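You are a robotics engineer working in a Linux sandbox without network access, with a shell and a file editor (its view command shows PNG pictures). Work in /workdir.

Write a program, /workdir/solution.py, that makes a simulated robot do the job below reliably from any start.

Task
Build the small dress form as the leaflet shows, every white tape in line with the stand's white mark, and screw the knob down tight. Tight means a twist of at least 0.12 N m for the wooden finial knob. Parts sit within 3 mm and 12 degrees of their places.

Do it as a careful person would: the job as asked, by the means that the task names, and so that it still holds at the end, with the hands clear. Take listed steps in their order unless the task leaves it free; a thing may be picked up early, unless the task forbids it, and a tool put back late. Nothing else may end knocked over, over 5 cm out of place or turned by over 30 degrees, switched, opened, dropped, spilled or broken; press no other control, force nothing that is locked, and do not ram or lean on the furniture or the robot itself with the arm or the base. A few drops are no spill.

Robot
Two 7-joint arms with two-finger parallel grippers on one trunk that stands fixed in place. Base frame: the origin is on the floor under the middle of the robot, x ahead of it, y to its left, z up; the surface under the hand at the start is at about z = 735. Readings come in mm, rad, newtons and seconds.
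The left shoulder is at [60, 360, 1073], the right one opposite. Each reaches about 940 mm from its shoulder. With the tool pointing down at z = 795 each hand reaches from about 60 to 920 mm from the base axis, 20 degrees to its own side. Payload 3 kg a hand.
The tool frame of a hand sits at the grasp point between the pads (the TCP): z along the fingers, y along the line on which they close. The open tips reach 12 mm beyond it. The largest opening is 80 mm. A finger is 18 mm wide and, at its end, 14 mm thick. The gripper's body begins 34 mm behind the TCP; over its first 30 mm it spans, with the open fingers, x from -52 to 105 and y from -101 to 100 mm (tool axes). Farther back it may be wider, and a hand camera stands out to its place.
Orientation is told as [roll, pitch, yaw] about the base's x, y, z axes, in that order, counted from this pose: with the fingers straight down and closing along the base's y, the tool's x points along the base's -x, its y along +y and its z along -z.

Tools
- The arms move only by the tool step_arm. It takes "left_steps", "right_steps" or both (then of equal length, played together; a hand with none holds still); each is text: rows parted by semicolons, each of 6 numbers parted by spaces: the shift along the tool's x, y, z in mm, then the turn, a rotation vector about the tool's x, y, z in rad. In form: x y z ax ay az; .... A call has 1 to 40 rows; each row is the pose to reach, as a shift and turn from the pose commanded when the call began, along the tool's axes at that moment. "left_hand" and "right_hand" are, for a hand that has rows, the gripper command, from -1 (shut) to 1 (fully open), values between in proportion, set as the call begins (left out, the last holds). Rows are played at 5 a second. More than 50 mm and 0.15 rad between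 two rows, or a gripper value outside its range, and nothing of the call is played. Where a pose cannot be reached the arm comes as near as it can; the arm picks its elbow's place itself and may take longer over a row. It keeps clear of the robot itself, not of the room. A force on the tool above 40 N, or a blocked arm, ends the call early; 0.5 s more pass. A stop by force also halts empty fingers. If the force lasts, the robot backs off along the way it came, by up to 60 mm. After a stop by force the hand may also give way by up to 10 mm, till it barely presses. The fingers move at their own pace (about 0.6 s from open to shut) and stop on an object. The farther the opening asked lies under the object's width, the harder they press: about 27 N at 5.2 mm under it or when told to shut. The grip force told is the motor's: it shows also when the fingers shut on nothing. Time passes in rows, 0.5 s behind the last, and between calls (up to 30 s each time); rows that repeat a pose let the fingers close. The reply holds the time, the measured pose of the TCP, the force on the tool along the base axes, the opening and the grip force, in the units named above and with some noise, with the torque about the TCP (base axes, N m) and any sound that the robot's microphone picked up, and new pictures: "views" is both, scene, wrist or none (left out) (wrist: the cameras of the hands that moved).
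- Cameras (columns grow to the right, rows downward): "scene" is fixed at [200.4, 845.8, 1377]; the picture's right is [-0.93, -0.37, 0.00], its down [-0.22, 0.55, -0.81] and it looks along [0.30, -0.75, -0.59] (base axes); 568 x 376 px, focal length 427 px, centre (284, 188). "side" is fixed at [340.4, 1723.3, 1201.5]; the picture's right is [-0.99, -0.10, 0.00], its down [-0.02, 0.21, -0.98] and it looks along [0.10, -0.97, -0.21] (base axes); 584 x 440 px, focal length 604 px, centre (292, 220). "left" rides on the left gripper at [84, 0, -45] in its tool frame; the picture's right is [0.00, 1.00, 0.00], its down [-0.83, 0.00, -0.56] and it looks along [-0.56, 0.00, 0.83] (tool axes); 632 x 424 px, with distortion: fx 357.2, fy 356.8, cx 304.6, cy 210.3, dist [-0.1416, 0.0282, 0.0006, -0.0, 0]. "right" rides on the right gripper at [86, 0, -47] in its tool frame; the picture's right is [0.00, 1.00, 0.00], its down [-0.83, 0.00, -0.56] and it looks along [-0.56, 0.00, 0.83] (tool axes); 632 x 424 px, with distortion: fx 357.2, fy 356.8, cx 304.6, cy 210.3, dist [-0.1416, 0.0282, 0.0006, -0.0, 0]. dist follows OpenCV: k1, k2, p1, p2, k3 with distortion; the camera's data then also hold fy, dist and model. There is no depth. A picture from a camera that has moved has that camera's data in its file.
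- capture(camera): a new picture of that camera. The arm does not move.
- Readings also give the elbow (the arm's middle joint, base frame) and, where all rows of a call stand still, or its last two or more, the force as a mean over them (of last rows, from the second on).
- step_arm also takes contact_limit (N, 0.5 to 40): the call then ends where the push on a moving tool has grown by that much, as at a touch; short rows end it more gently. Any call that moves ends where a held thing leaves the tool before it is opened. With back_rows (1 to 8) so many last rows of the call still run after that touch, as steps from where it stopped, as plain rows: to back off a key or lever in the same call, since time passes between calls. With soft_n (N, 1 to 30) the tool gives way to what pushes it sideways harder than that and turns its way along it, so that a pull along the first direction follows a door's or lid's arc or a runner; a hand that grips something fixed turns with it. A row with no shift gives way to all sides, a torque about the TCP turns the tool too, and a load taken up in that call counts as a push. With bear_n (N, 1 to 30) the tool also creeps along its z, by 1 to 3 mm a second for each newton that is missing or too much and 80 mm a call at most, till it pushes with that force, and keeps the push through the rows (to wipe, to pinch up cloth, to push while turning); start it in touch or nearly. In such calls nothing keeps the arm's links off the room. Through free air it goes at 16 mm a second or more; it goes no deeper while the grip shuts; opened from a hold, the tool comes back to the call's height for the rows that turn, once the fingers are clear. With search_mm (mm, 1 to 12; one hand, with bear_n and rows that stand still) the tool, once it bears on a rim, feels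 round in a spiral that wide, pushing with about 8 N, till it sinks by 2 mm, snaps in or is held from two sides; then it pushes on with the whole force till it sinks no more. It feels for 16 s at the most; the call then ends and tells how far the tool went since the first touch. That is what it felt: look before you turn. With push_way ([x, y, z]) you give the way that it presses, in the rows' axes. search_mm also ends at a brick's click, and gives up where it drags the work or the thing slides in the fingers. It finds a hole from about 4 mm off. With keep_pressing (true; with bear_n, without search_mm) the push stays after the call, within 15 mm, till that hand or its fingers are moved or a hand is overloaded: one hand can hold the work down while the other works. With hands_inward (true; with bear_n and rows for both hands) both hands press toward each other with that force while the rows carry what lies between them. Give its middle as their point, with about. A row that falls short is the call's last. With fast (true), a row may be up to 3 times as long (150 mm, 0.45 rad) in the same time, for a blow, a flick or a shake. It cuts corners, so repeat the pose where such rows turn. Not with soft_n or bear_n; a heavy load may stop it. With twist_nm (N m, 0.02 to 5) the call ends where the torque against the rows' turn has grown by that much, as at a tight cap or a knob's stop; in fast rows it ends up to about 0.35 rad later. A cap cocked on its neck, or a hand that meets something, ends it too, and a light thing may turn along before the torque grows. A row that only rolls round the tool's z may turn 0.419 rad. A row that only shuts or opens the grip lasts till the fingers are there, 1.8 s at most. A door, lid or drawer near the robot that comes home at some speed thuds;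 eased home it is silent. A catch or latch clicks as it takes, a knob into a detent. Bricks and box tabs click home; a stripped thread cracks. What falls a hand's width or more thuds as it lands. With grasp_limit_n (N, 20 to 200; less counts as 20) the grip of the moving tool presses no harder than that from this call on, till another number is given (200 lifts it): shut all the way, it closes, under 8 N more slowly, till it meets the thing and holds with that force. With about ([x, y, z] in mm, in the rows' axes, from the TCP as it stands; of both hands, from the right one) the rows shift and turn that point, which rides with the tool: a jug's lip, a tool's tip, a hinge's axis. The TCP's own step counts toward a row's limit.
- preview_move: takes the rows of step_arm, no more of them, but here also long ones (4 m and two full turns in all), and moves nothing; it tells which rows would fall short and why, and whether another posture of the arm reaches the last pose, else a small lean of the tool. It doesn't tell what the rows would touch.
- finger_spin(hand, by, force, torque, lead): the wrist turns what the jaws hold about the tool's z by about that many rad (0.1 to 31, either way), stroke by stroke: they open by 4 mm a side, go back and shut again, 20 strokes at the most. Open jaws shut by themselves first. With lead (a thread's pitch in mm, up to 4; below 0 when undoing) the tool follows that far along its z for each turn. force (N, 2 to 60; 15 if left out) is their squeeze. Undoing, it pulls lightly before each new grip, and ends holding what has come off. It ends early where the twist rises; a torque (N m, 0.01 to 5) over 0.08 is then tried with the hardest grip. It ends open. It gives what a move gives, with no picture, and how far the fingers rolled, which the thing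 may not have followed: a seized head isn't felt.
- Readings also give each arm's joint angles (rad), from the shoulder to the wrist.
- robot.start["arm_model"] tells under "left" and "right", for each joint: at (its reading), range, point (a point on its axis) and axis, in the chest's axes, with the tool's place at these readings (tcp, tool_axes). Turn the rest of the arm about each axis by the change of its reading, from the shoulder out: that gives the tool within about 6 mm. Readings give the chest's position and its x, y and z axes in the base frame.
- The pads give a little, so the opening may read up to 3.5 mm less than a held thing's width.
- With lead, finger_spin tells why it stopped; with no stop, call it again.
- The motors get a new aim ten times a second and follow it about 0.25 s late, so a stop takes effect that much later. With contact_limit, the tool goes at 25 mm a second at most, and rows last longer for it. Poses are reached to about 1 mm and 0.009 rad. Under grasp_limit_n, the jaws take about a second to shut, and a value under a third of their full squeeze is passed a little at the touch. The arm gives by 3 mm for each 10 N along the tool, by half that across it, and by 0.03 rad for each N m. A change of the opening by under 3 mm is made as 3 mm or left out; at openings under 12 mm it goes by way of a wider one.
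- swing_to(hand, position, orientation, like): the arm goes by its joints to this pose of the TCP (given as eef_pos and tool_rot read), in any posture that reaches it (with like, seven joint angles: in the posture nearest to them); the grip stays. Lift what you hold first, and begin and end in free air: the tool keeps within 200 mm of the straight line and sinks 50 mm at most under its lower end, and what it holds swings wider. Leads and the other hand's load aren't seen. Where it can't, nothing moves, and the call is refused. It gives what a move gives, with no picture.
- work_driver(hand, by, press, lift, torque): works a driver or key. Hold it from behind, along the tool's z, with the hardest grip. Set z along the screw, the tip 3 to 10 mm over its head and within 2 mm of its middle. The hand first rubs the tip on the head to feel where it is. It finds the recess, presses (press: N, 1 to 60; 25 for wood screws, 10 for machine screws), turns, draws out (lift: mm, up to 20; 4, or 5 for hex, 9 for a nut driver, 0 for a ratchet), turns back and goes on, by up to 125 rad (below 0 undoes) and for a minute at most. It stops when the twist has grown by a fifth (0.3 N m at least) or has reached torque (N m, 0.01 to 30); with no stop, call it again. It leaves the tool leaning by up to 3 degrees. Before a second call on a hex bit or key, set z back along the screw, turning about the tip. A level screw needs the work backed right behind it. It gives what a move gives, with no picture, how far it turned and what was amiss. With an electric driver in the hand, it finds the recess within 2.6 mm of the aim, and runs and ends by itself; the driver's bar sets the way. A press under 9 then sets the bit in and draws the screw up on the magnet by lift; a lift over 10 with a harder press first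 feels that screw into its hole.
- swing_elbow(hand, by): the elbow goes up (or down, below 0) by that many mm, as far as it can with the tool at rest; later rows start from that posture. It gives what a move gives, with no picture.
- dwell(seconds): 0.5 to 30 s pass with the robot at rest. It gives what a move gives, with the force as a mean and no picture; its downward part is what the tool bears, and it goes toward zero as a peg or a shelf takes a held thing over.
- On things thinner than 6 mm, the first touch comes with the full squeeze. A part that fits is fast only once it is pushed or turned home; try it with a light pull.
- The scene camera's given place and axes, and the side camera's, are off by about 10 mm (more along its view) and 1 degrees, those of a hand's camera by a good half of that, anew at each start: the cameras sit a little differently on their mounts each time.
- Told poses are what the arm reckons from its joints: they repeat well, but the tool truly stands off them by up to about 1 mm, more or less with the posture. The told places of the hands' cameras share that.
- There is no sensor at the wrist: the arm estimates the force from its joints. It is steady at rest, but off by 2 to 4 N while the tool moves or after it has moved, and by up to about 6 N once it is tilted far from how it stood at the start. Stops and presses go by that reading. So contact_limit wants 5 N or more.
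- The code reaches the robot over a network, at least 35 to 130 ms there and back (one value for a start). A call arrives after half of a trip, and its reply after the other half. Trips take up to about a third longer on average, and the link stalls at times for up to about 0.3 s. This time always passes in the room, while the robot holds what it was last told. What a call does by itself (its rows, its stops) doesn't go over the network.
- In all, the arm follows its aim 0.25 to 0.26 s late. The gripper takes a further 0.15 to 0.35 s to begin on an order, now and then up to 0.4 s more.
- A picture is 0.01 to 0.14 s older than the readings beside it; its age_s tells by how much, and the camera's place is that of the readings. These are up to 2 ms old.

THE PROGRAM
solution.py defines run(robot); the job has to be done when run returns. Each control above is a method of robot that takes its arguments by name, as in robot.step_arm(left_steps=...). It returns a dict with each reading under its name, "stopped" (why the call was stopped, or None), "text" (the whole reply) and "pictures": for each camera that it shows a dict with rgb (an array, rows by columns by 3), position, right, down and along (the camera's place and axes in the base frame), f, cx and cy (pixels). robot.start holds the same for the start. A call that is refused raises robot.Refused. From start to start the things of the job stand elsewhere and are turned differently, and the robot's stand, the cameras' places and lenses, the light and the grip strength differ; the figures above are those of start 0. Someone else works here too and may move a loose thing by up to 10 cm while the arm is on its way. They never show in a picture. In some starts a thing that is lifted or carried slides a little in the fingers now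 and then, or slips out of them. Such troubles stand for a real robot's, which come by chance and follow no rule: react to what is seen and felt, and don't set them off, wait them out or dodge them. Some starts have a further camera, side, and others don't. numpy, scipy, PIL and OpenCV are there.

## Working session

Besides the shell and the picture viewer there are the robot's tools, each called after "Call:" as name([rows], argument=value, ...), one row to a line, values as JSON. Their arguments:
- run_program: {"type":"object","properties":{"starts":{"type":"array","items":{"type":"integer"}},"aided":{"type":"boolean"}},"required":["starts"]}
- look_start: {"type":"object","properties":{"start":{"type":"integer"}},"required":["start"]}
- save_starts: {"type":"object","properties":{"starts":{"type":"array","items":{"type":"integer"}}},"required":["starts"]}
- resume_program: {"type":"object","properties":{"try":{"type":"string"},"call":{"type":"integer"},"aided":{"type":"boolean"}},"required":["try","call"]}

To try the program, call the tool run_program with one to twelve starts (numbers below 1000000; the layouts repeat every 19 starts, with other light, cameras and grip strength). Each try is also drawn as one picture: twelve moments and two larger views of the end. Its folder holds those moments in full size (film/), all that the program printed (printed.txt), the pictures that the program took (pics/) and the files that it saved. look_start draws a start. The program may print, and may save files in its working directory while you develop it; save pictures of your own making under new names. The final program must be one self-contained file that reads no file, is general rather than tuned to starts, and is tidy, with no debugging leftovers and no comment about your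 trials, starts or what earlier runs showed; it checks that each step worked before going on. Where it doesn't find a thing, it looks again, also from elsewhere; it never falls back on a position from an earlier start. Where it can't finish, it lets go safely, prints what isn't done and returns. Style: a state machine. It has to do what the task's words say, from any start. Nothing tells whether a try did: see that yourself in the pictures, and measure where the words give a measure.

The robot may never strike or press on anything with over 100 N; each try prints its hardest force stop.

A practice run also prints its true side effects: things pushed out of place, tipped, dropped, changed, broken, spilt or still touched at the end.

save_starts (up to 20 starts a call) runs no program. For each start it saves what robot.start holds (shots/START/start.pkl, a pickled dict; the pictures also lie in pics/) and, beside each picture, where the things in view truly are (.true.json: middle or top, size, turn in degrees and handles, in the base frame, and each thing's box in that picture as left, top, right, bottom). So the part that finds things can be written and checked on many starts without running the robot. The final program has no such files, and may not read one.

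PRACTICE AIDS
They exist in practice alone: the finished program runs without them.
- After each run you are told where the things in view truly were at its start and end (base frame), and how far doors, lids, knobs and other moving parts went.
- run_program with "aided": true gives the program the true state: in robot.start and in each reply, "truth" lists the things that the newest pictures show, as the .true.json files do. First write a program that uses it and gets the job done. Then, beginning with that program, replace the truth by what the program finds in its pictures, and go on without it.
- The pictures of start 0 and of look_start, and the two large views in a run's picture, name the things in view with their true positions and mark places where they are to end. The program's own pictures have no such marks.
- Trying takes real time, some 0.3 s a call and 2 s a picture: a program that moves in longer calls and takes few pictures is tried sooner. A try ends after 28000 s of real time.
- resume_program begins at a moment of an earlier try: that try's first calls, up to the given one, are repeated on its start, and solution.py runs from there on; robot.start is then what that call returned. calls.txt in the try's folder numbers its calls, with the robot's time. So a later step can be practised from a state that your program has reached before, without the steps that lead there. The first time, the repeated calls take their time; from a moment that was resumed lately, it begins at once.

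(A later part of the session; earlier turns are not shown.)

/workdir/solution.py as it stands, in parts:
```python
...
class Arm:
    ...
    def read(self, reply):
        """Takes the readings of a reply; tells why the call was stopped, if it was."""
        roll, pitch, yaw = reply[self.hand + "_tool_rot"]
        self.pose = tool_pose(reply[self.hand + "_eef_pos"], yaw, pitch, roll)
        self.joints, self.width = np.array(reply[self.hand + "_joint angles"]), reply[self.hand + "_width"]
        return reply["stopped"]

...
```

```bash
cd /workdir && cmp solution.py tmp/final_v4.py && wc -l solution.py && python -c "import ast;ast.parse(open('solution.py').read())" && grep -n "open(\|truth\|#dbg\|pickle\|imwrite" solution.py | head
```

```text
1858 solution.py
```

Call:
run_program(starts=[1030,1031,1032,1033,1034,1035])

```text
start 1030: the program ran to its end; ended at 736 s after 418 calls; force stops 0; side effects: none; picture: runs/060_start1030/film.png
truly, at the start (base frame, mm): iron dress form stand middle [474.0, -13.0, 869.0], turned 81.0 degrees; turned column middle [318.0, 65.0, 761.0], turned 138.0 degrees; purple felt slice middle [499.0, -156.0, 751.0], turned -95.0 degrees; blue felt slice middle [534.0, 395.0, 751.0], turned 75.0 degrees; teal felt slice middle [350.0, -153.0, 751.0], turned -6.0 degrees; green felt slice middle [602.0, 142.0, 751.0], turned 96.0 degrees; yellow felt slice middle [428.0, -467.0, 749.0], turned -59.0 degrees; orange felt slice middle [441.0, 197.0, 751.0], turned -15.0 degrees; red felt slice middle [307.0, 209.0, 751.0], turned -75.0 degrees; pink felt slice middle [627.0, -283.0, 752.0], turned 23.0 degrees; cream felt neck middle [291.0, -80.0, 748.0], turned 24.0 degrees; brass neck cap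 middle [449.0, 114.0, 746.0], turned 167.0 degrees; wooden finial knob middle [427.0, -142.0, 756.0], turned 136.0 degrees; dress form leaflet middle [830.0, 95.0, 868.0], turned -83.0 degrees; dress form project board middle [475.0, -10.0, 738.0], turned -90.0 degrees
truly, at the end (base frame, mm): iron dress form stand middle [474.0, -13.0, 869.0], turned 76.0 degrees; turned column middle [474.0, -13.0, 779.0], turned -133.0 degrees; purple felt slice middle [472.0, -13.0, 809.0], turned 77.0 degrees; blue felt slice middle [473.0, -13.0, 829.0], turned 76.0 degrees; teal felt slice middle [473.0, -13.0, 849.0], turned 76.0 degrees; green felt slice middle [475.0, -13.0, 869.0], turned 77.0 degrees; yellow felt slice middle [478.0, -14.0, 889.0], turned 79.0 degrees; orange felt slice middle [479.0, -14.0, 909.0], turned 78.0 degrees; red felt slice middle [479.0, -15.0, 929.0], turned 76.0 degrees; pink felt slice middle [476.0, -14.0, 950.0], turned 78.0 degrees; cream felt neck middle [474.0, -14.0, 969.0], turned 108.0 degrees; brass neck cap middle [474.0, -13.0, 982.0], turned 173.0 degrees; wooden finial knob middle [474.0, -13.0, 1003.0], turned 173.0 degrees
column: on the stand
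purple slice: on the stand
blue slice: on the stand
teal slice: on the stand
green slice: on the stand
yellow slice: on the stand
orange slice: on the stand
red slice: on the stand
pink slice: on the stand
neck: on the stand
neck cap: on the stand
knob: on the stand
knob: tight
The dress form is built.

start 1031: the program ran to its end; ended at 839 s after 449 calls; force stops 0; side effects: none; picture: runs/060_start1031/film.png
truly, at the start (base frame, mm): iron dress form stand middle [471.0, 108.0, 869.0], turned 75.0 degrees; turned column middle [298.0, 151.0, 761.0], turned 15.0 degrees; purple felt slice middle [405.0, -205.0, 751.0], turned 114.0 degrees; blue felt slice middle [548.0, 428.0, 751.0], turned 142.0 degrees; teal felt slice middle [273.0, -259.0, 751.0], turned 68.0 degrees; green felt slice middle [547.0, 318.0, 751.0], turned 123.0 degrees; yellow felt slice middle [448.0, -93.0, 751.0], turned 67.0 degrees; orange felt slice middle [390.0, 284.0, 751.0], turned 6.0 degrees; red felt slice middle [268.0, 267.0, 751.0], turned -75.0 degrees; pink felt slice middle [639.0, -372.0, 746.0], turned 110.0 degrees; cream felt neck middle [274.0, 88.0, 749.0], turned 83.0 degrees; brass neck cap middle [276.0, 387.0, 746.0], turned -76.0 degrees; wooden finial knob middle [261.0, -66.0, 756.0], turned -70.0 degrees; dress form leaflet middle [756.0, 168.0, 868.0], turned -89.0 degrees; dress form project board middle [425.0, 22.0, 738.0], turned -90.0 degrees
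truly, at the end (base frame, mm): iron dress form stand middle [471.0, 107.0, 869.0], turned 72.0 degrees; turned column middle [471.0, 107.0, 779.0], turned 66.0 degrees; purple felt slice middle [469.0, 108.0, 809.0], turned 71.0 degrees; blue felt slice middle [469.0, 108.0, 829.0], turned 72.0 degrees; teal felt slice middle [470.0, 108.0, 849.0], turned 72.0 degrees; green felt slice middle [472.0, 107.0, 869.0], turned 73.0 degrees; yellow felt slice middle [474.0, 107.0, 889.0], turned 74.0 degrees; orange felt slice middle [476.0, 106.0, 909.0], turned 74.0 degrees; red felt slice middle [476.0, 106.0, 929.0], turned 72.0 degrees; pink felt slice middle [472.0, 107.0, 950.0], turned 74.0 degrees; cream felt neck middle [471.0, 107.0, 968.0], turned 158.0 degrees; brass neck cap middle [471.0, 107.0, 982.0], turned 21.0 degrees; wooden finial knob middle [471.0, 107.0, 1003.0], turned -72.0 degrees
green slice: it was set aside to be taken anew
red slice: it was set aside to be taken anew
column: on the stand
purple slice: on the stand
blue slice: on the stand
teal slice: on the stand
green slice: on the stand
yellow slice: on the stand
orange slice: on the stand
red slice: on the stand
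pink slice: on the stand
neck: on the stand
neck cap: on the stand
knob: on the stand
knob: tight
The dress form is built.

start 1032: the program ran to its end; ended at 845 s after 461 calls; force stops 1, the hardest at 40 N; side effects: none; picture: runs/060_start1032/film.png
truly, at the start (base frame, mm): iron dress form stand middle [573.0, -58.0, 869.0], turned -90.0 degrees; turned column middle [471.0, -125.0, 761.0], turned 36.0 degrees; purple felt slice middle [476.0, -414.0, 751.0], turned 171.0 degrees; blue felt slice middle [524.0, 363.0, 751.0], turned 15.0 degrees; teal felt slice middle [413.0, -45.0, 751.0], turned 172.0 degrees; green felt slice middle [633.0, 98.0, 751.0], turned 137.0 degrees; yellow felt slice middle [447.0, -507.0, 750.0], turned -132.0 degrees; orange felt slice middle [460.0, 108.0, 751.0], turned 36.0 degrees; red felt slice middle [402.0, 290.0, 751.0], turned -39.0 degrees; pink felt slice middle [622.0, -423.0, 752.0], turned -58.0 degrees; cream felt neck middle [361.0, -160.0, 749.0], turned 156.0 degrees; brass neck cap middle [573.0, -160.0, 746.0], turned 55.0 degrees; wooden finial knob middle [377.0, -372.0, 756.0], turned 8.0 degrees; dress form project board middle [528.0, -58.0, 738.0], turned -90.0 degrees; dress form leaflet middle [869.0, 93.0, 868.0], turned -83.0 degrees
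truly, at the end (base frame, mm): iron dress form stand middle [573.0, -59.0, 869.0], turned -93.0 degrees; turned column middle [573.0, -59.0, 779.0], turned 100.0 degrees; purple felt slice middle [575.0, -59.0, 809.0], turned -92.0 degrees; blue felt slice middle [574.0, -59.0, 829.0], turned -92.0 degrees; teal felt slice middle [574.0, -59.0, 849.0], turned -93.0 degrees; green felt slice middle [573.0, -59.0, 869.0], turned -93.0 degrees; yellow felt slice middle [570.0, -59.0, 889.0], turned -91.0 degrees; orange felt slice middle [568.0, -59.0, 909.0], turned -91.0 degrees; red felt slice middle [568.0, -59.0, 929.0], turned -92.0 degrees; pink felt slice middle [572.0, -58.0, 950.0], turned -92.0 degrees; cream felt neck middle [573.0, -59.0, 969.0], turned -66.0 degrees; brass neck cap middle [573.0, -59.0, 982.0], turned -89.0 degrees; wooden finial knob middle [573.0, -59.0, 1003.0], turned -99.0 degrees
neck cap: it was set aside to be taken anew
knob: it was set aside to be taken anew
column: on the stand
purple slice: on the stand
blue slice: on the stand
teal slice: it isn't where it was
teal slice: on the stand
green slice: on the stand
yellow slice: on the stand
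orange slice: on the stand
red slice: on the stand
pink slice: on the stand
neck: on the stand
neck cap: on the stand
knob: on the stand
knob: tight
The dress form is built.

start 1033: the program ran to its end; ended at 715 s after 395 calls; force stops 0; side effects: none; picture: runs/060_start1033/film.png
truly, at the start (base frame, mm): iron dress form stand middle [613.0, -28.0, 869.0], turned -179.0 degrees; turned column middle [423.0, -112.0, 761.0], turned 146.0 degrees; purple felt slice middle [621.0, -318.0, 751.0], turned 101.0 degrees; blue felt slice middle [594.0, 223.0, 751.0], turned -43.0 degrees; teal felt slice middle [463.0, -329.0, 751.0], turned -120.0 degrees; green felt slice middle [643.0, 80.0, 751.0], turned 76.0 degrees; yellow felt slice middle [491.0, -199.0, 751.0], turned 12.0 degrees; orange felt slice middle [461.0, 268.0, 751.0], turned 46.0 degrees; red felt slice middle [424.0, 16.0, 751.0], turned 46.0 degrees; pink felt slice middle [707.0, -220.0, 752.0], turned -164.0 degrees; cream felt neck middle [557.0, -469.0, 749.0], turned 111.0 degrees; brass neck cap middle [404.0, 138.0, 746.0], turned 106.0 degrees; wooden finial knob middle [501.0, -75.0, 756.0], turned 39.0 degrees; dress form project board middle [582.0, -101.0, 738.0], turned -90.0 degrees
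truly, at the end (base frame, mm): iron dress form stand middle [613.0, -29.0, 869.0], turned -180.0 degrees; turned column middle [614.0, -29.0, 779.0], turned -152.0 degrees; purple felt slice middle [614.0, -30.0, 809.0], turned 180.0 degrees; blue felt slice middle [613.0, -30.0, 829.0], turned 179.0 degrees; teal felt slice middle [613.0, -30.0, 849.0], turned 180.0 degrees; green felt slice middle [614.0, -28.0, 869.0], turned -179.0 degrees; yellow felt slice middle [613.0, -25.0, 889.0], turned 179.0 degrees; orange felt slice middle [613.0, -24.0, 909.0], turned -179.0 degrees; red felt slice middle [614.0, -24.0, 929.0], turned 178.0 degrees; pink felt slice middle [613.0, -27.0, 950.0], turned -179.0 degrees; cream felt neck middle [613.0, -29.0, 969.0], turned -122.0 degrees; brass neck cap middle [613.0, -29.0, 982.0], turned -6.0 degrees; wooden finial knob middle [613.0, -29.0, 1003.0], turned -129.0 degrees
column: on the stand
purple slice: on the stand
blue slice: on the stand
teal slice: on the stand
green slice: on the stand
yellow slice: on the stand
orange slice: on the stand
red slice: on the stand
pink slice: on the stand
neck: on the stand
neck cap: on the stand
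knob: on the stand
knob: tight
The dress form is built.

start 1034: the program ran to its end; ended at 760 s after 417 calls; force stops 0; side effects: none; picture: runs/060_start1034/film.png
truly, at the start (base frame, mm): iron dress form stand middle [464.0, -77.0, 869.0], turned -25.0 degrees; turned column middle [328.0, -163.0, 761.0], turned 102.0 degrees; purple felt slice middle [371.0, -358.0, 751.0], turned -152.0 degrees; blue felt slice middle [505.0, 296.0, 751.0], turned 15.0 degrees; teal felt slice middle [263.0, -210.0, 751.0], turned 96.0 degrees; green felt slice middle [492.0, 54.0, 751.0], turned 156.0 degrees; yellow felt slice middle [452.0, -499.0, 751.0], turned -3.0 degrees; orange felt slice middle [279.0, 74.0, 751.0], turned -46.0 degrees; red felt slice middle [295.0, 240.0, 751.0], turned -33.0 degrees; pink felt slice middle [563.0, -419.0, 752.0], turned 72.0 degrees; cream felt neck middle [579.0, -555.0, 749.0], turned 148.0 degrees; brass neck cap middle [445.0, -239.0, 746.0], turned 27.0 degrees; wooden finial knob middle [425.0, -182.0, 756.0], turned 32.0 degrees; dress form leaflet middle [785.0, -12.0, 868.0], turned -88.0 degrees; dress form project board middle [436.0, -125.0, 738.0], turned -90.0 degrees
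truly, at the end (base frame, mm): iron dress form stand middle [464.0, -78.0, 869.0], turned -26.0 degrees; turned column middle [463.0, -78.0, 779.0], turned 44.0 degrees; purple felt slice middle [464.0, -76.0, 809.0], turned -26.0 degrees; blue felt slice middle [464.0, -76.0, 829.0], turned -26.0 degrees; teal felt slice middle [464.0, -77.0, 849.0], turned -25.0 degrees; green felt slice middle [463.0, -78.0, 869.0], turned -26.0 degrees; yellow felt slice middle [462.0, -81.0, 889.0], turned -26.0 degrees; orange felt slice middle [461.0, -82.0, 909.0], turned -26.0 degrees; red felt slice middle [461.0, -82.0, 929.0], turned -26.0 degrees; pink felt slice middle [463.0, -79.0, 950.0], turned -26.0 degrees; cream felt neck middle [464.0, -78.0, 968.0], turned 93.0 degrees; brass neck cap middle [464.0, -78.0, 982.0], turned -24.0 degrees; wooden finial knob middle [464.0, -78.0, 1003.0], turned 130.0 degrees
green slice: it was set aside to be taken anew
column: on the stand
purple slice: on the stand
blue slice: on the stand
teal slice: on the stand
green slice: on the stand
yellow slice: on the stand
orange slice: on the stand
red slice: on the stand
pink slice: on the stand
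neck: on the stand
neck cap: on the stand
knob: on the stand
knob: tight
The dress form is built.

start 1035: the program ran to its end; ended at 1000 s after 532 calls; force stops 1, the hardest at 40 N; side effects: none; picture: runs/060_start1035/film.png
truly, at the start (base frame, mm): iron dress form stand middle [470.0, 40.0, 869.0], turned -90.0 degrees; turned column middle [304.0, -15.0, 761.0], turned -158.0 degrees; purple felt slice middle [475.0, -188.0, 751.0], turned 64.0 degrees; blue felt slice middle [472.0, 400.0, 751.0], turned -74.0 degrees; teal felt slice middle [337.0, -323.0, 751.0], turned -33.0 degrees; green felt slice middle [543.0, 172.0, 751.0], turned -125.0 degrees; yellow felt slice middle [282.0, -225.0, 751.0], turned -134.0 degrees; orange felt slice middle [306.0, 258.0, 751.0], turned 84.0 degrees; red felt slice middle [303.0, 406.0, 751.0], turned -21.0 degrees; pink felt slice middle [595.0, -173.0, 752.0], turned -33.0 degrees; cream felt neck middle [299.0, 56.0, 749.0], turned -134.0 degrees; brass neck cap middle [388.0, 204.0, 746.0], turned 77.0 degrees; wooden finial knob middle [283.0, 109.0, 756.0], turned 126.0 degrees; dress form leaflet middle [723.0, 137.0, 868.0], turned -90.0 degrees
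truly, at the end (base frame, mm): iron dress form stand middle [467.0, 39.0, 869.0], turned -94.0 degrees; turned column middle [467.0, 39.0, 779.0], turned -128.0 degrees; purple felt slice middle [469.0, 39.0, 809.0], turned -96.0 degrees; blue felt slice middle [469.0, 38.0, 829.0], turned -94.0 degrees; teal felt slice middle [468.0, 39.0, 849.0], turned -94.0 degrees; green felt slice middle [467.0, 40.0, 869.0], turned -94.0 degrees; yellow felt slice middle [464.0, 39.0, 889.0], turned -94.0 degrees; orange felt slice middle [463.0, 39.0, 909.0], turned -94.0 degrees; red felt slice middle [463.0, 39.0, 929.0], turned -96.0 degrees; pink felt slice middle [466.0, 39.0, 950.0], turned -94.0 degrees; cream felt neck middle [467.0, 39.0, 969.0], turned 63.0 degrees; brass neck cap middle [467.0, 39.0, 982.0], turned 79.0 degrees; wooden finial knob middle [467.0, 39.0, 1003.0], turned -120.0 degrees
teal slice: it was set aside to be taken anew
green slice: it was set aside to be taken anew
red slice: it was set aside to be taken anew
pink slice: it was set aside to be taken anew
column: on the stand
purple slice: on the stand
blue slice: on the stand
teal slice: on the stand
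green slice: on the stand
yellow slice: on the stand
orange slice: on the stand
red slice: on the stand
pink slice: on the stand
neck: on the stand
neck cap: on the stand
knob: on the stand
knob: stopped in row 6 (right hand): the force on the tool passed its limit at 40 N (the readings are from after the stop); the commanded pose is now the measured one
knob: on the stand
knob: tight
The dress form is built.
```

```bash
cd /workdir && for s in 1032 1035; do echo == $s; ls runs/060_start$s | head -20; grep -n -i "force on the tool\|passed its limit" runs/060_start$s/calls.txt | cut -c1-400; done; head -c 1500 runs/060_start1035/calls.txt
```

```text
== 1032
calls.txt
film
film.png
pics
printed.txt
solution.py
== 1035
calls.txt
film
film.png
pics
printed.txt
solution.py
1 1.0 s step_arm
2 4.3 s swing_to
3 7.6 s swing_to
4 11.3 s swing_to
5 11.4 s capture
6 13.9 s swing_to
7 14.0 s capture
8 16.3 s swing_to
9 16.4 s capture
10 19.3 s swing_to
11 19.4 s capture
12 22.6 s swing_to
13 26.3 s swing_to
14 26.4 s capture
15 28.9 s swing_to
16 29.0 s capture
17 30.6 s swing_to
18 30.7 s capture
19 32.8 s swing_to
20 32.9 s capture
21 36.1 s swing_to
22 40.7 s swing_to
23 45.1 s swing_to
24 46.3 s step_arm
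25 46.4 s capture
26 47.6 s step_arm
27 50.5 s swing_to
28 51.8 s step_arm
29 51.9 s capture
30 53.1 s step_arm
31 56.0 s swing_to
32 57.2 s step_arm
33 57.3 s capture
34 58.5 s step_arm
35 60.9 s swing_to
36 74.3 s swing_to
37 75.6 s step_arm
38 75.7 s capture
39 76.9 s step_arm
40 79.8 s swing_to
41 81.0 s step_arm
42 81.1 s capture
43 82.3 s step_arm
44 85.3 s swing_to
45 86.5 s step_arm
46 86.6 s capture
47 87.8 s step_arm
48 89.8 s swing_to
49 120.6 s swing_to
50 126.5 s swing_to
51 128.7 s step_arm
52 128.8 s capture
53 129.9 s step_arm
54 132.1 s step_arm
55 132.2 s capture
56 135.4 s step_arm
57 138.0 s step_arm
58 141.7 s swing_to
59 143.9 s step_arm
60 146.9 s step_arm
61 148.9 s step_arm
62 150.1 s step_arm
63 150.2 s capture
64 150.3 s capture
65 152.6 s step_arm
66 155.6 s swing_to
67 159.6 s swing_to
68 161.8 s step_arm
69 161.9 s capture
70 163.0 s step_arm
71 165.4 s step_arm
72 165.5 s capture
73 168.7 s step_arm
74 171.2 s step_arm
75 174.0 s swing_to
76 176.2 s step_arm
77 179.2 s step_arm
78 181.4 s step_arm
79 182.6 s step_arm
```

View /workdir/runs/060_start1035/film.png

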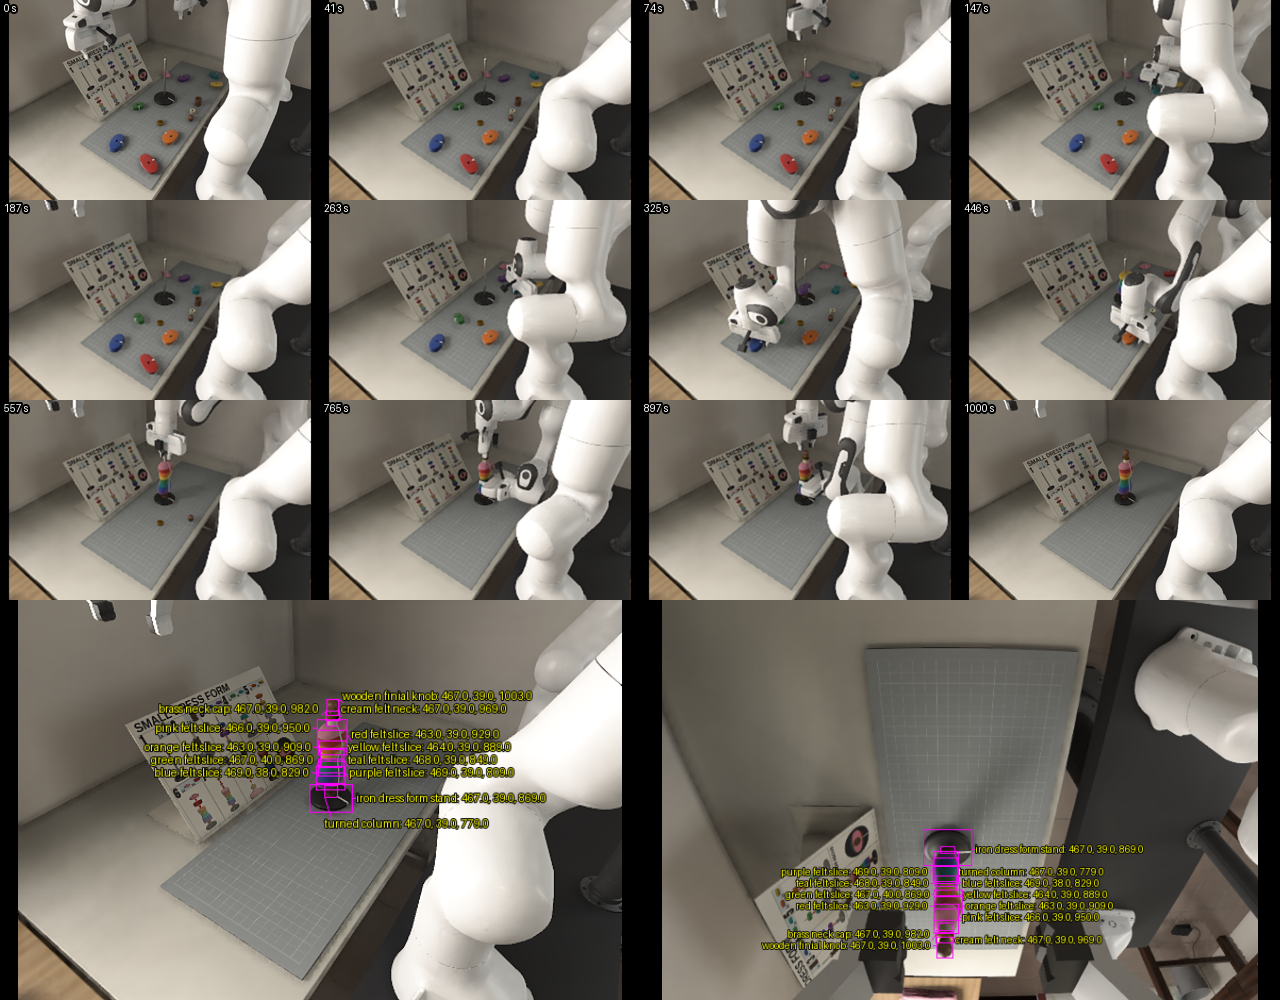

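View /workdir/runs/060_start1032/film.png

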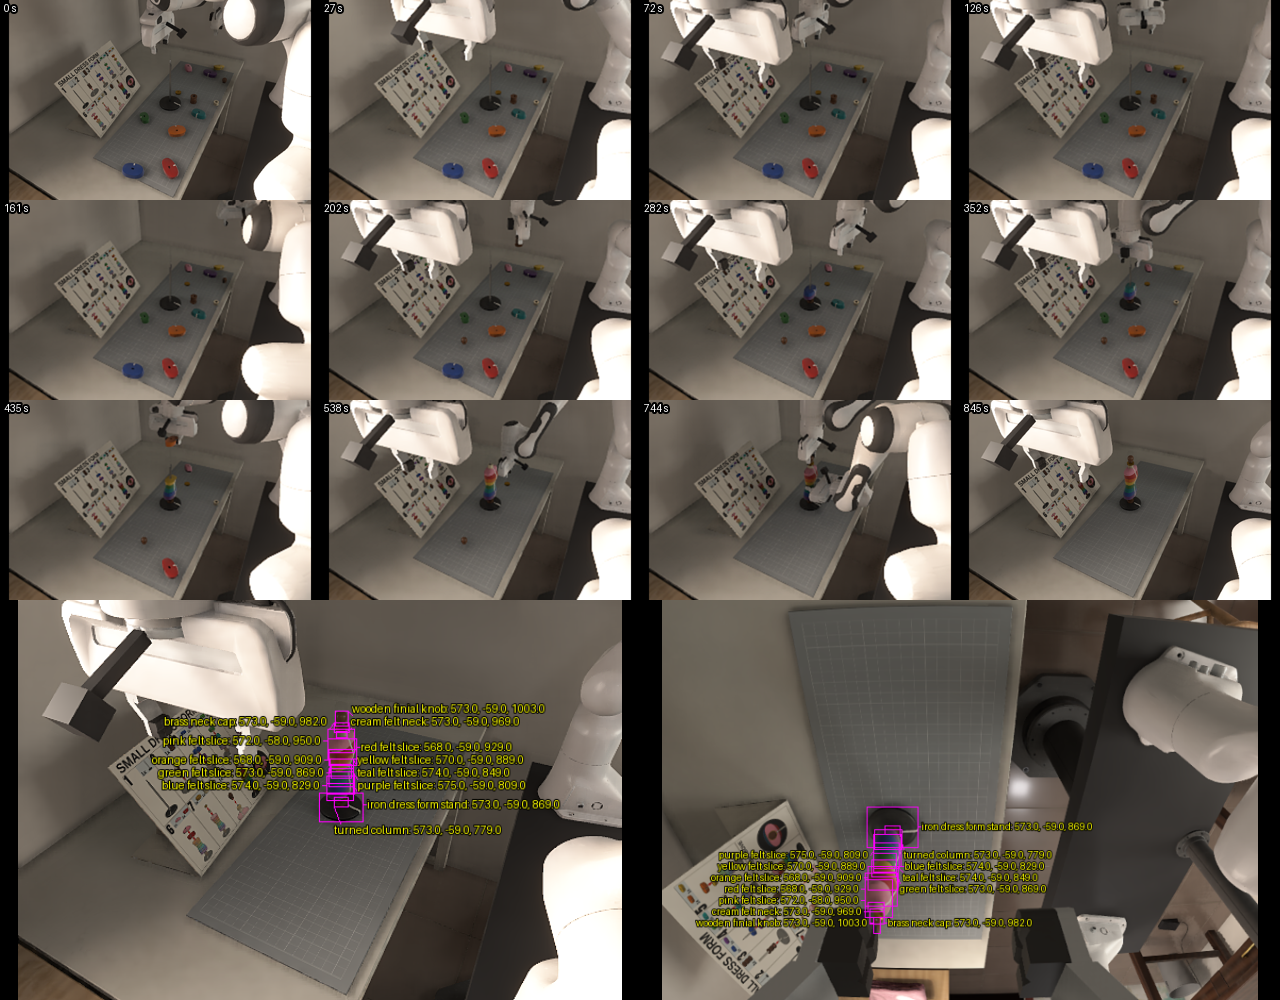

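```bash
cd /workdir && wc -l src/* && cat src/60_job.py
```

```text
   97 src/00_head.py
  154 src/10_shapes.py
  280 src/20_vision.py
  349 src/30_find.py
  217 src/40_arm.py
  216 src/50_plan.py
  569 src/60_job.py
 1882 total
# ---------------------------------------------------------------- the job

class State(Enum):
    LOOK_ROUND = auto()
    CALIBRATE = auto()
    TAKE_STOCK = auto()
    PLAN_NEXT = auto()
    APPROACH = auto()
    GRASP = auto()
    SET_ASIDE = auto()
    ALIGN = auto()
    THREAD = auto()
    LET_GO = auto()
    INSPECT = auto()
    STEADY_FORM = auto()
    SCREW = auto()
    TIGHTEN = auto()
    RELEASE = auto()
    RECOVER = auto()
    GIVE_UP = auto()
    DONE = auto()


# Places of the left camera (x, y, yaw, pitch, roll); those of later rounds count from the board's middle.
ROUNDS = [[(420, 90, 0, 24, 0), (600, 90, 0, 24, 0), (600, 320, 0, 24, 10), (420, 320, 0, 24, 10)],
          [(-90, 130, -60, 24, 0), (130, 150, -110, 24, 0), (130, 420, -30, 24, 0), (-40, 450, 0, 24, 0)],
          [(-60, 20, 0, 40, 0), (160, 20, -20, 20, 0), (160, 300, 20, 20, 0), (0, 300, 20, 40, 0)]]
TRIES_A_PART = 7
# What is added to the leaflet's outline, which is itself drawn wide; the narrow berths are for cornered parts.
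LEAFLET_BERTHS = (8, -2, -12)
TOUCH_N = 8
# How far below the rod's tip a part's foot is led, and how far it has to get before it is let go.
THREAD_DEPTH = {CAP: (14.0, 8.0), KNOB: (6.0, 2.3)}
KNOB_OPENING = KNOB.size[0] + 12
SINK_A_STROKE = 0.8 * STROKE / (2 * np.pi)
TIGHT_NM = 0.12
WAIST_SQUEEZE = 11.0
STAND_FROM_ABOVE = np.array([30, 30, 0.2, 0.002, 0.002, 0.04])
STAND_FROM_THE_SIDE = np.array([0.7, 0.7, 3, 0.005, 0.005, 0.01])
AIMS_ASIDE = np.array([(0, 0, 0), (0, 0, 0), (1.0, 1.2, 0), (-1.0, -1.2, 0), (-1.5, 1.0, 0), (1.5, -1.0, 0)])


class Builder:
    """The state machine: each state is the method of its name, which returns the next state."""

    def __init__(self, robot):
        self.arms = [Arm(robot, "left"), Arm(robot, "right")]
        self.board = self.stand = self.plan = self.held = self.taken_at = None
        self.subject, self.holder, self.knob = ORDER[0], None, None
        self.leaflet = np.empty((0, 3))
        self.views, self.round = [], 0
        self.loose, self.stacked = {}, []
        self.within_reach, self.failed, self.tries = set(), [], Counter()
        self.touches, self.leeway, self.trouble = 0, 0, ""

    def run(self, state=State.LOOK_ROUND):
        """Whatever breaks a state off, be it a setback or a refused call, must not leave the hands in the work."""
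        while state is not State.DONE:
            snapshot(self, state)  #dbg
            try:
                state = getattr(self, state.name.lower())()
            except Exception as error:
                if not isinstance(error, Setback): import traceback; print(traceback.format_exc())  #dbg
                state = self.another_try(str(error), State.RECOVER)

    def another_try(self, trouble, state):
        """Counts a try for the part in hand; leads to the state as long as it has tries left."""
        print(f"{self.subject.name}: {trouble}")
        self.trouble = trouble
        self.tries[self.subject] += 1
        return state if self.tries[self.subject] < TRIES_A_PART else State.GIVE_UP

    @property
    def due(self):
        """The part whose turn it is."""
        return ORDER[len(self.stacked)]

    @property
    def arm(self):
        return self.plan.arm

    def surroundings(self, arm, without=(), stacked=None, berth=LEAFLET_BERTHS[0]):
        """What is in an arm's way, leaving out some loose parts; the rest get leeway once a finger has touched one."""
        obstacles = [balls(self.leaflet, berth)]
        for other in self.arms:
            obstacles.append(balls(other.chain.shoulder + np.outer(np.arange(-300, 61, 60), UP), 65))
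            if other is not arm:
                obstacles.append(other.chain.bulk(other.joints))
        if self.stand:
            load = [shape.points[::3] + SEAT[shape] * UP for shape in (self.stacked if stacked is None else stacked)]
            obstacles.append(balls(apply(self.stand.pose, np.concatenate([self.stand.shape.points[::2], *load])), 2))
            obstacles.append(balls(apply(self.stand.pose, np.outer(np.arange(20, ROD_TOP - 8, 6), UP)), 10))
        obstacles += [balls(thing.hull[::3], 1 + self.leeway)
                      for shape, thing in self.loose.items() if shape not in without]
        return Surroundings(self.board, obstacles)

    def look(self, arm):
        """A picture in which what the arm holds is left out."""
        view = arm.look()
        if self.held and arm is self.arm:
            view.hide(apply(arm.pose, self.held.hull), 6)
        return view

    # ------------------------------------------------------------ finding out where things are

    def look_round(self):
        if self.round == len(ROUNDS):
            self.trouble = f"the {self.due.name if self.stand else 'stand'} is nowhere to be seen"
            return State.GIVE_UP
        for arm in self.arms:
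            arm.park()
        for arm in self.arms:
            x0, y0 = self.board[:2, 3] if self.round else (0, 0)
            for x, y, *angles in ROUNDS[self.round]:
                pose = arm.vantage(x0 + x, y0 + arm.side * y, *angles)
                if self.round == 0 or self.surroundings(arm).rehearse(arm, [[pose]], 80) < np.inf:
                    arm.travel(pose)
                    self.views.append(self.look(arm))
            arm.park()
        self.round += 1
        return State.TAKE_STOCK if all(arm.camera.calibrated for arm in self.arms) else State.CALIBRATE

    def calibrate(self):
        """Finds how the cameras really sit, with more pictures from all round the stand."""
        for arm in self.arms:
            arm.camera.balance_on([view for view in self.views if view.camera is arm.camera])
        self.board = find_board(self.views)
        self.stand = find_bare_stand(self.views, self.search_area())
        if not self.stand:
            return State.LOOK_ROUND
        self.choose_rests()
        for arm in self.arms:
            for yaw in (10, -80, -170):
                arm.travel(tool_pose([*self.stand.pose[:2, 3], TIP_Z + 35], arm.side * yaw * DEGREE))
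                self.views.append(arm.look())
            arm.park()
            own = [view for view in self.views if view.camera is arm.camera]
            resolve(agree(sightings_in(own, [self.stand.shape, *ORDER], self.search_area())), [arm.camera])
            arm.camera.calibrated = True
            note(arm.hand, offset(arm.camera.correction, np.eye(4)) * [1, 1, 1, 57.3, 57.3, 57.3])  #dbg
        self.board = find_board(self.views)
        return State.TAKE_STOCK

    def search_area(self):
        """The cells of GRID in which parts may lie; it widens from round to round."""
        area = beyond(self.board, GRID) < 70 * self.round
        if len(self.leaflet):
            foot = self.leaflet[self.leaflet[:, 2] == TABLE_Z]
            area &= GRID[..., 0] < np.interp(GRID[..., 1], foot[:, 1], foot[:, 0] + 50, np.inf, np.inf)
        return area

    def choose_rests(self):
        """Lets the arms wait well to the sides of the stand."""
        y = self.stand.pose[1, 3]
        self.arms[0].rest_y = max(y + 380, 480)
        self.arms[1].rest_y = max(min(y - 380, -450), self.board[1, 3] - BOARD_SIZE[1] / 2 - 10)
        for arm in self.arms:
            arm.park()

    def take_stock(self):
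        if len(self.stacked) < 2:
            stand = find_bare_stand(self.views, self.search_area())
        else:
            stand = find_loaded_stand(self.views, self.search_area(), Stand(self.stacked), self.stand.pose)
        if not stand:
            return State.LOOK_ROUND
        note('stand', against(stand))  #dbg
        self.stand = Thing(Stand(self.stacked), stand.pose)
        if not self.held and self.due_is_on(self.views):
            return self.count_as_on()
        views = [view.without(map(self.stand.place, self.stand.shape.bodies)) for view in self.views]
        wanted = [shape for shape in ORDER[len(self.stacked):] if not (self.held and shape is self.held.shape)]
        self.loose = {shape: downhill(thing) for shape, thing in find_parts(views, self.search_area(), wanted).items()}
        for thing in self.loose.values(): note(' ', against(thing))  #dbg
        if not len(self.leaflet):
            self.leaflet = find_leaflet(views, self.board, self.loose.values())
        missing = [shape for shape in wanted if shape not in self.loose]
        rounds = min(max(1 + bool(missing), self.tries[self.subject] - 1), len(ROUNDS))
        if self.due in missing or self.round < rounds:
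            return State.LOOK_ROUND
        self.within_reach.clear()
        self.choose_rests()
        if self.held:
            return State.ALIGN if self.plan.direct and self.tries[self.subject] % 3 else State.SET_ASIDE
        return State.PLAN_NEXT

    # ------------------------------------------------------------ taking a part

    def plan_for(self, shape, direct, berth=LEAFLET_BERTHS[0]):
        """A direct plan reckons with things as they will be at the part's turn, the other kind as they are."""
        before = ORDER[:ORDER.index(shape)] if direct else self.stacked
        around = {arm: self.surroundings(arm, [shape, *before], before, berth) for arm in self.arms}
        return plan_pick(self.loose[shape], self.stand, around, direct, self.failed)

    def plans(self):
        """Plans for the next move, or None for those that fail, in the order in which they are wanted."""
        for shape in ORDER[len(self.stacked) + 1:]:
            if shape in self.loose and shape not in self.within_reach:
                self.within_reach.add(shape)
                if not self.plan_for(shape, True):
                    yield from (self.plan_for(shape, False, berth) for berth in LEAFLET_BERTHS)
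        yield self.plan_for(self.due, True)
        yield from (self.plan_for(self.due, False, berth) for berth in LEAFLET_BERTHS)
        place = self.loose[self.due].pose
        for neighbour in sorted(self.loose.values(), key=lambda thing: apart(thing.pose, place))[1:]:
            if apart(neighbour.pose, place) < 110:
                yield self.plan_for(neighbour.shape, False)

    def plan_next(self):
        """Parts that couldn't go straight onto the rod are moved aside early, while the rod is still bare."""
        self.subject = self.due
        if self.due not in self.loose:
            return State.RECOVER
        plan = next(filter(None, self.plans()), None)
        if not plan:
            self.leeway = 0
            raise Setback("there is no room to take it")
        self.plan, self.subject = plan, plan.shape
        note('plan', plan.arm.hand, plan.shape.name, plan.direct, plan.opening, angles(self.loose[plan.shape].pose @ plan.grip))  #dbg
        return State.APPROACH

    def grasp_pose(self):
        return clear_of_table(self.loose[self.plan.shape], self.plan.grip, self.plan.opening,
                              self.surroundings(self.arm))[0]

    def find_again(self, reach):
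        """Checks that the planned part lies where it did and measures its place; returns the picture."""
        shape, view = self.plan.shape, self.arm.look()
        thing = refit(self.loose[shape], view, reach)
        note('seen', against(thing), 'merit', merit(thing, [view]), keep(view, [thing]))  #dbg
        step = offset(thing.pose, self.loose[shape].pose)
        if merit(thing, [view]) < (0.3 if is_toppled(thing) else 0.45) or norm(step[:2]) > 1.5 * reach:
            raise Setback("it isn't where it was")
        self.loose[shape] = thing
        return view

    def approach(self):
        arm, shape, pose = self.arm, self.plan.shape, self.grasp_pose()
        self.failed.append((arm, pose))
        arm.travel(shifted(pose, 60 * UP), opening=self.plan.opening)
        view = self.find_again(6)
        if shape.taped and self.plan.direct and tape_contrast(self.loose[shape], view) < 0.15:
            raise Setback("its tape doesn't show on top, at the front")
        pose = self.grasp_pose()
        arm.move(shifted(pose, 32 * UP))
        if arm.feel(pose, TOUCH_N) and arm.pose[2, 3] > pose[2, 3] + 3:
            self.leeway += 4
            raise Setback("a finger touched something on the way down")
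        return State.GRASP

    def grasp(self):
        arm, shape = self.arm, self.plan.shape
        view = arm.look().bare(arm.pose)
        thing = Thing(shape, inverse(arm.pose) @ self.loose[shape].pose, np.array([5, 5, 1, 0.02, 0.02, 0.1]))
        fit([(thing, view)], 3)
        note('between', thing.support, offset(thing.pose, thing.expected), keep(view, [thing]))  #dbg
        if thing.support < 0.3:
            raise Setback("it isn't between the fingers")
        arm.shut()
        self.held, self.taken_at = thing, arm.pose
        note('width', arm.width, arm.force)  #dbg
        self.check_grip()
        del self.loose[shape]
        arm.rise()
        self.check_grip()
        self.failed.pop()
        return State.ALIGN if self.plan.direct else State.SET_ASIDE

    def is_holding(self):
        return self.arm.width > 0.4 * self.held.shape.size.min()

    def check_grip(self):
        if not self.is_holding():
            self.held = None
            raise Setback("it is not in the fingers")

    def measure_held(self):
        """Finds how the part sits in the fingers; returns the picture, with the part left out, or None."""
        self.check_grip()
        view = self.arm.look()
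        local = view.bare(self.arm.pose)
        thing = find_in_hand(self.held.shape, self.held.pose, local, self.arm.width)
        note('held', against(thing, self.arm.pose), 'slid', offset(thing.pose, self.held.pose), self.arm.width, keep(local, [thing]))  #dbg
        if thing.support < max(0.28, 0.46 - 0.06 * self.tries[thing.shape]):
            return None
        self.held = thing
        view.hide(apply(self.arm.pose, thing.hull), 4)
        return view

    def open_clear(self):
        self.arm.set_fingers(np.ptp(apply(self.held.pose, self.held.shape.points)[:, 1]) + 12, rows=5)

    def clings(self):
        """Whether a felt slice hangs on an open finger. Where it looks so, the fingers shut to find out and keep it."""
        if not self.held.shape.taped or colour_share(self.held, self.arm.look().bare(self.arm.pose)) < 0.5:
            return False
        self.arm.shut()
        note('clings', self.arm.width)  #dbg
        if self.is_holding():
            return True
        self.open_clear()
        return False

    def withdraw(self, rise):
        """Takes the open hand up, away from the part."""
        self.arm.move(shifted(self.arm.pose, rise * UP))
        if self.clings():
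            raise Setback("it clings to a finger")
        self.held = None

    def put_down(self):
        """Lowers the held part until it touches a roomy spot of the board, or else its old place; tells its pose."""
        arm = self.arm
        pose = plan_set_down(arm, self.held, self.surroundings(arm), self.tries[self.held.shape])
        if pose is None:
            pose = shifted(self.taken_at, 5 * UP)
        arm.travel(shifted(pose, 20 * UP))
        self.check_grip()
        hand_low = apply(pose, hand_corners(arm.width))[:, 2].min()
        arm.feel(shifted(pose, (BOARD_Z - 3 - hand_low) * UP), TOUCH_N, pace=2.5)
        place = arm.pose @ self.held.pose
        self.open_clear()
        self.withdraw(60)
        return place

    def set_aside(self):
        """Moves the held part to where it is easy to take."""
        shape, place = self.held.shape, self.put_down()
        if tilt_of(place) > 20 * DEGREE:
            raise Setback("it could only be set down aslant")
        self.loose[shape] = Thing(shape, upright([*place[:2, 3], BOARD_Z], yaw_of(place)), FLAT)
        self.find_again(10)
        self.arm.park()
        return self.another_try("it was set aside to be taken anew", State.PLAN_NEXT)

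    # ------------------------------------------------------------ putting a part on the rod

    def measure_stand(self, view, spread=STAND_FROM_ABOVE):
        """Checks that the stand is where it was, and measures its place; the hips hide its mark later on."""
        stand = Thing(Stand(self.stacked), upright([*self.stand.pose[:2, 3], BOARD_Z], yaw_of(self.stand.pose)), spread)
        fit([(stand, view)], 6)
        note('stand', against(stand), 'mark', tape_contrast(stand, view), keep(view, [stand]))  #dbg
        if stand.support < 0.5 or (self.due in SLICES[:3] and tape_contrast(stand, view) < 0.3):
            raise Setback("the stand isn't where it was")
        self.stand = stand

    def aim(self, gap):
        return over_rod(self.arm, self.held.shape, inverse(self.held.pose), self.stand, gap)

    def align(self):
        """Brings the hole over the rod, measuring both in the same picture."""
        self.arm.travel(self.aim(18))
        for _ in range(4):
            view = self.measure_held()
            if not view or tilt_of(self.aim(0) @ frame(axes=TOOL_DOWN)) > 20 * DEGREE:
                return State.SET_ASIDE
            self.measure_stand(view)
            miss = offset(self.aim(0), self.arm.pose)
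            note('miss', miss)  #dbg
            if norm(miss[:2]) < 3 and norm(miss[3:]) < 3 * DEGREE:
                return State.THREAD
            self.arm.move(self.aim(14), pace=10)
        raise Setback("the hole doesn't stay over the rod")

    def thread(self):
        """Lowers the part until the rod is through it."""
        arm, shape = self.arm, self.held.shape
        aside = self.stand.pose[:3, :3] @ AIMS_ASIDE[self.touches % len(AIMS_ASIDE)]
        arm.move(shifted(self.aim(5), aside), pace=10)
        depth, enough = THREAD_DEPTH.get(shape, (20.0, 8.0))
        goal = shifted(self.aim(-depth), aside)
        arm.feel(goal, TOUCH_N, pace=2 if shape is KNOB else 3)
        note('thread', offset(arm.pose, goal), arm.force)  #dbg
        view = arm.look().bare(arm.pose)
        still = fit_in_hand(shape, self.held.pose, view, arm.width, STEADY, ignored=[DARK])
        note('still', against(still, arm.pose), offset(still.pose, self.held.pose), 'depth', TIP_Z - (arm.pose @ still.pose)[2, 3], keep(view, [still]))  #dbg
        if still.support > 0.5 * self.held.support and (arm.pose @ still.pose)[2, 3] < TIP_Z - enough:
            return State.LET_GO
        self.touches += 1
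        if self.touches % len(AIMS_ASIDE) == 0:
            raise Setback("it doesn't go onto the rod")
        return State.ALIGN

    def let_go(self):
        """Lets the part slide down the rod; one that clings is squeezed and let go again."""
        self.open_clear()
        for _ in range(6):
            if not self.clings():
                break
            self.open_clear()
        self.withdraw(TRAVEL_Z - self.arm.pose[2, 3])
        return State.INSPECT

    def due_is_on(self, views, play=3.0):
        """Whether the views show the due part in its place; with play, the knob may be at the top of its thread."""
        shape = self.due
        seat = self.stand.pose @ frame((SEAT[shape] + play * (shape is KNOB)) * UP)
        views = [view for view in views if in_sight(view, seat[:3, 3])]
        if not views:
            return False
        thing = Thing(shape, seat, np.array([0.7, 0.7, 10, 0.02, 0.02, 0.2]))
        fit([(thing, view) for view in views], 4)
        miss = offset(thing.pose, seat)
        note('seat', shape.name, miss, 'merit', merit(thing, views), keep(views[0], [thing]))  #dbg
        return (merit(thing, views) > 0.4 and norm(miss[:3]) < 3.5 + play
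                and (not shape.taped or abs(miss[5]) < 12 * DEGREE))

    def count_as_on(self):
        print(f"{self.due.name}: on the stand")
        self.touches = self.leeway = 0
        if self.due is KNOB:
            return State.STEADY_FORM
        self.stacked.append(self.due)
        return State.PLAN_NEXT

    def inspect(self):
        view = self.arm.look()
        self.arm.park()
        if not self.due_is_on([view]):
            raise Setback("it doesn't show in its place")
        return self.count_as_on()

    # ------------------------------------------------------------ screwing the knob down

    def steady_form(self):
        """Takes the form by its waist, so that it doesn't turn along with the knob.

        The grip is light, as a hard one may squeeze a slice out of line for as long as the knob doesn't clamp it.
        """
        hold = plan_hold(self.stand, {arm: self.surroundings(arm, stacked=ORDER) for arm in self.arms}, self.failed)
        if not hold:
            raise Setback("there is no room to hold the form")
        arm, (high, beside, waist) = hold.arm, way_to_waist(self.stand.pose @ hold.grip)
        note('hold', arm.hand, waist[:3, 2], hold.grip[:3, 2])  #dbg
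        self.failed.append((arm, waist))
        arm.travel(high, opening=80)
        arm.move(beside)
        self.measure_stand(arm.look(), STAND_FROM_THE_SIDE)
        _, beside, waist = way_to_waist(self.stand.pose @ hold.grip)
        arm.move(beside)
        self.holder = arm
        arm.move(waist, pace=10)
        opening = np.ptp(apply(inverse(hold.grip), WAIST.points + SEAT[WAIST] * UP)[:, 1]) - WAIST_SQUEEZE
        arm.set_fingers(opening, rows=8)
        note('waist', arm.width, 'asked', opening, arm.force, arm.torque * 100)  #dbg
        if arm.width < opening + 0.8:
            raise Setback("the form isn't between the fingers")
        self.knob = Thing(KNOB, self.stand.pose @ frame((SEAT[KNOB] + 4) * UP))
        self.turner.travel(over_knob(self.turner, self.knob.pose, -STROKE / 2, 25), opening=KNOB_OPENING)
        return State.SCREW

    @property
    def turner(self):
        return next(arm for arm in self.arms if arm is not self.holder)

    def measure_knob(self):
        """Looks at the knob from two sides and puts the open fingers round it; tells its height over its seat."""
        arm, views = self.turner, []
        for yaw in (-STROKE / 2, STROKE / 2):
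            arm.move(over_knob(arm, self.knob.pose, yaw, 25))
            views.append(arm.look())
        knob = Thing(KNOB, self.knob.pose, np.array([5, 5, 5, 0.01, 0.01, 0.01]))
        fit([(knob, view) for view in views], 5)
        note('knob', against(knob), 'merit', merit(knob, views), 'gap', knob.pose[2, 3] - BOARD_Z - SEAT[KNOB], keep(views[0], [knob]))  #dbg
        check = Thing(KNOB, knob.pose, knob.spread)
        fit([(check, views[-1])], 2)
        note('check', merit(check, views[-1:]))  #dbg
        if merit(check, views[-1:]) < 0.4:
            raise Setback("it doesn't show on top of the form")
        self.knob = knob
        arm.move(over_knob(arm, knob.pose, STROKE / 2, 0), pace=8)
        return knob.pose[2, 3] - BOARD_Z - SEAT[KNOB]

    def stroke(self, angle=STROKE, **options):
        """Turns the knob by a stroke of the wrist and goes back open; tells whether the stroke was cut short."""
        arm, start = self.turner, self.turner.pose
        arm.set_fingers(0, rows=4, grasp_limit_n=FULL_GRIP_N)
        if arm.width < 0.7 * KNOB.size[0]:
            raise Setback("it is not between the fingers")
        stopped = arm.roll(angle, **options)
        note('stroke', bool(stopped), arm.torque[2], arm.width, arm.force)  #dbg
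        arm.set_fingers(KNOB_OPENING, rows=4)
        arm.roll(offset(inverse(arm.pose) @ start, np.eye(4))[5])
        if stopped and "torque" not in stopped:
            raise Setback(stopped)
        return bool(stopped)

    def screw(self):
        """Runs the knob down until it is near the cap."""
        for _ in range(int((self.measure_knob() - 1.5) / SINK_A_STROKE)):
            self.stroke()
        return State.TIGHTEN

    def tighten(self):
        """Clamps the form, holds it hard and turns on till the fingers slip; two slow turns must then meet a twist."""
        gap = self.measure_knob()
        if gap > 3.5:
            raise Setback("it doesn't go down")
        for _ in range(int(gap / SINK_A_STROKE) + 2):
            self.stroke()
        self.holder.shut(FULL_GRIP_N)
        for strokes in (3, 2, 2, 2):
            for _ in range(strokes):
                self.stroke()
            if all(self.stroke(30 * DEGREE, twist_nm=1.7 * TIGHT_NM) for _ in range(2)):
                print("knob: tight")
                return State.RELEASE
        raise Setback("it doesn't get tight")

    def release(self):
        """Takes both hands away and checks that the form stands complete."""
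        arm = self.turner
        self.clear_hands()
        arm.travel(aloft(over_knob(arm, self.knob.pose, 0, 0)))
        view = arm.look()
        arm.park()
        self.measure_stand(view)
        if not self.due_is_on([view], play=0.0):
            raise Setback("it doesn't show in its place")
        print("The dress form is built.")
        return State.DONE

    # ------------------------------------------------------------ when something goes wrong

    def clear_hands(self):
        """Takes the hands up; one at the form's waist backs out when the other has left."""
        if self.holder:
            self.turner.set_fingers(KNOB_OPENING, rows=4)
            self.holder.set_fingers(80, rows=6)
        for arm in self.arms:
            if arm is not self.holder:
                arm.rise()
        if self.holder:
            self.turner.park()
            arm, self.holder = self.holder, None
            high, beside, _ = way_to_waist(arm.pose)
            arm.move(beside, pace=15)
            arm.move(high)
            arm.park()
        if self.held:
            self.arm.shut()
            self.held = self.held if self.is_holding() else None

    def recover(self):
        """Takes the hands up and starts looking anew."""
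        self.clear_hands()
        for arm in self.arms:
            if not (self.held and arm is self.arm):
                arm.set_fingers(80)
        self.views, self.round = [], 0
        return State.LOOK_ROUND

    def give_up(self):
        """Sets down what is held, takes the hands away and tells what isn't done."""
        try:
            self.clear_hands()
            if self.held:
                self.put_down()
            for arm in self.arms:
                arm.park()
        except Exception as error:
            print(f"Couldn't take the hands away: {error}.")
        print(f"Not done, as {self.trouble}. Not in place: "
              + ", ".join(shape.name for shape in ORDER[len(self.stacked):]))
        return State.DONE


def run(robot):
    Builder(robot).run()
```

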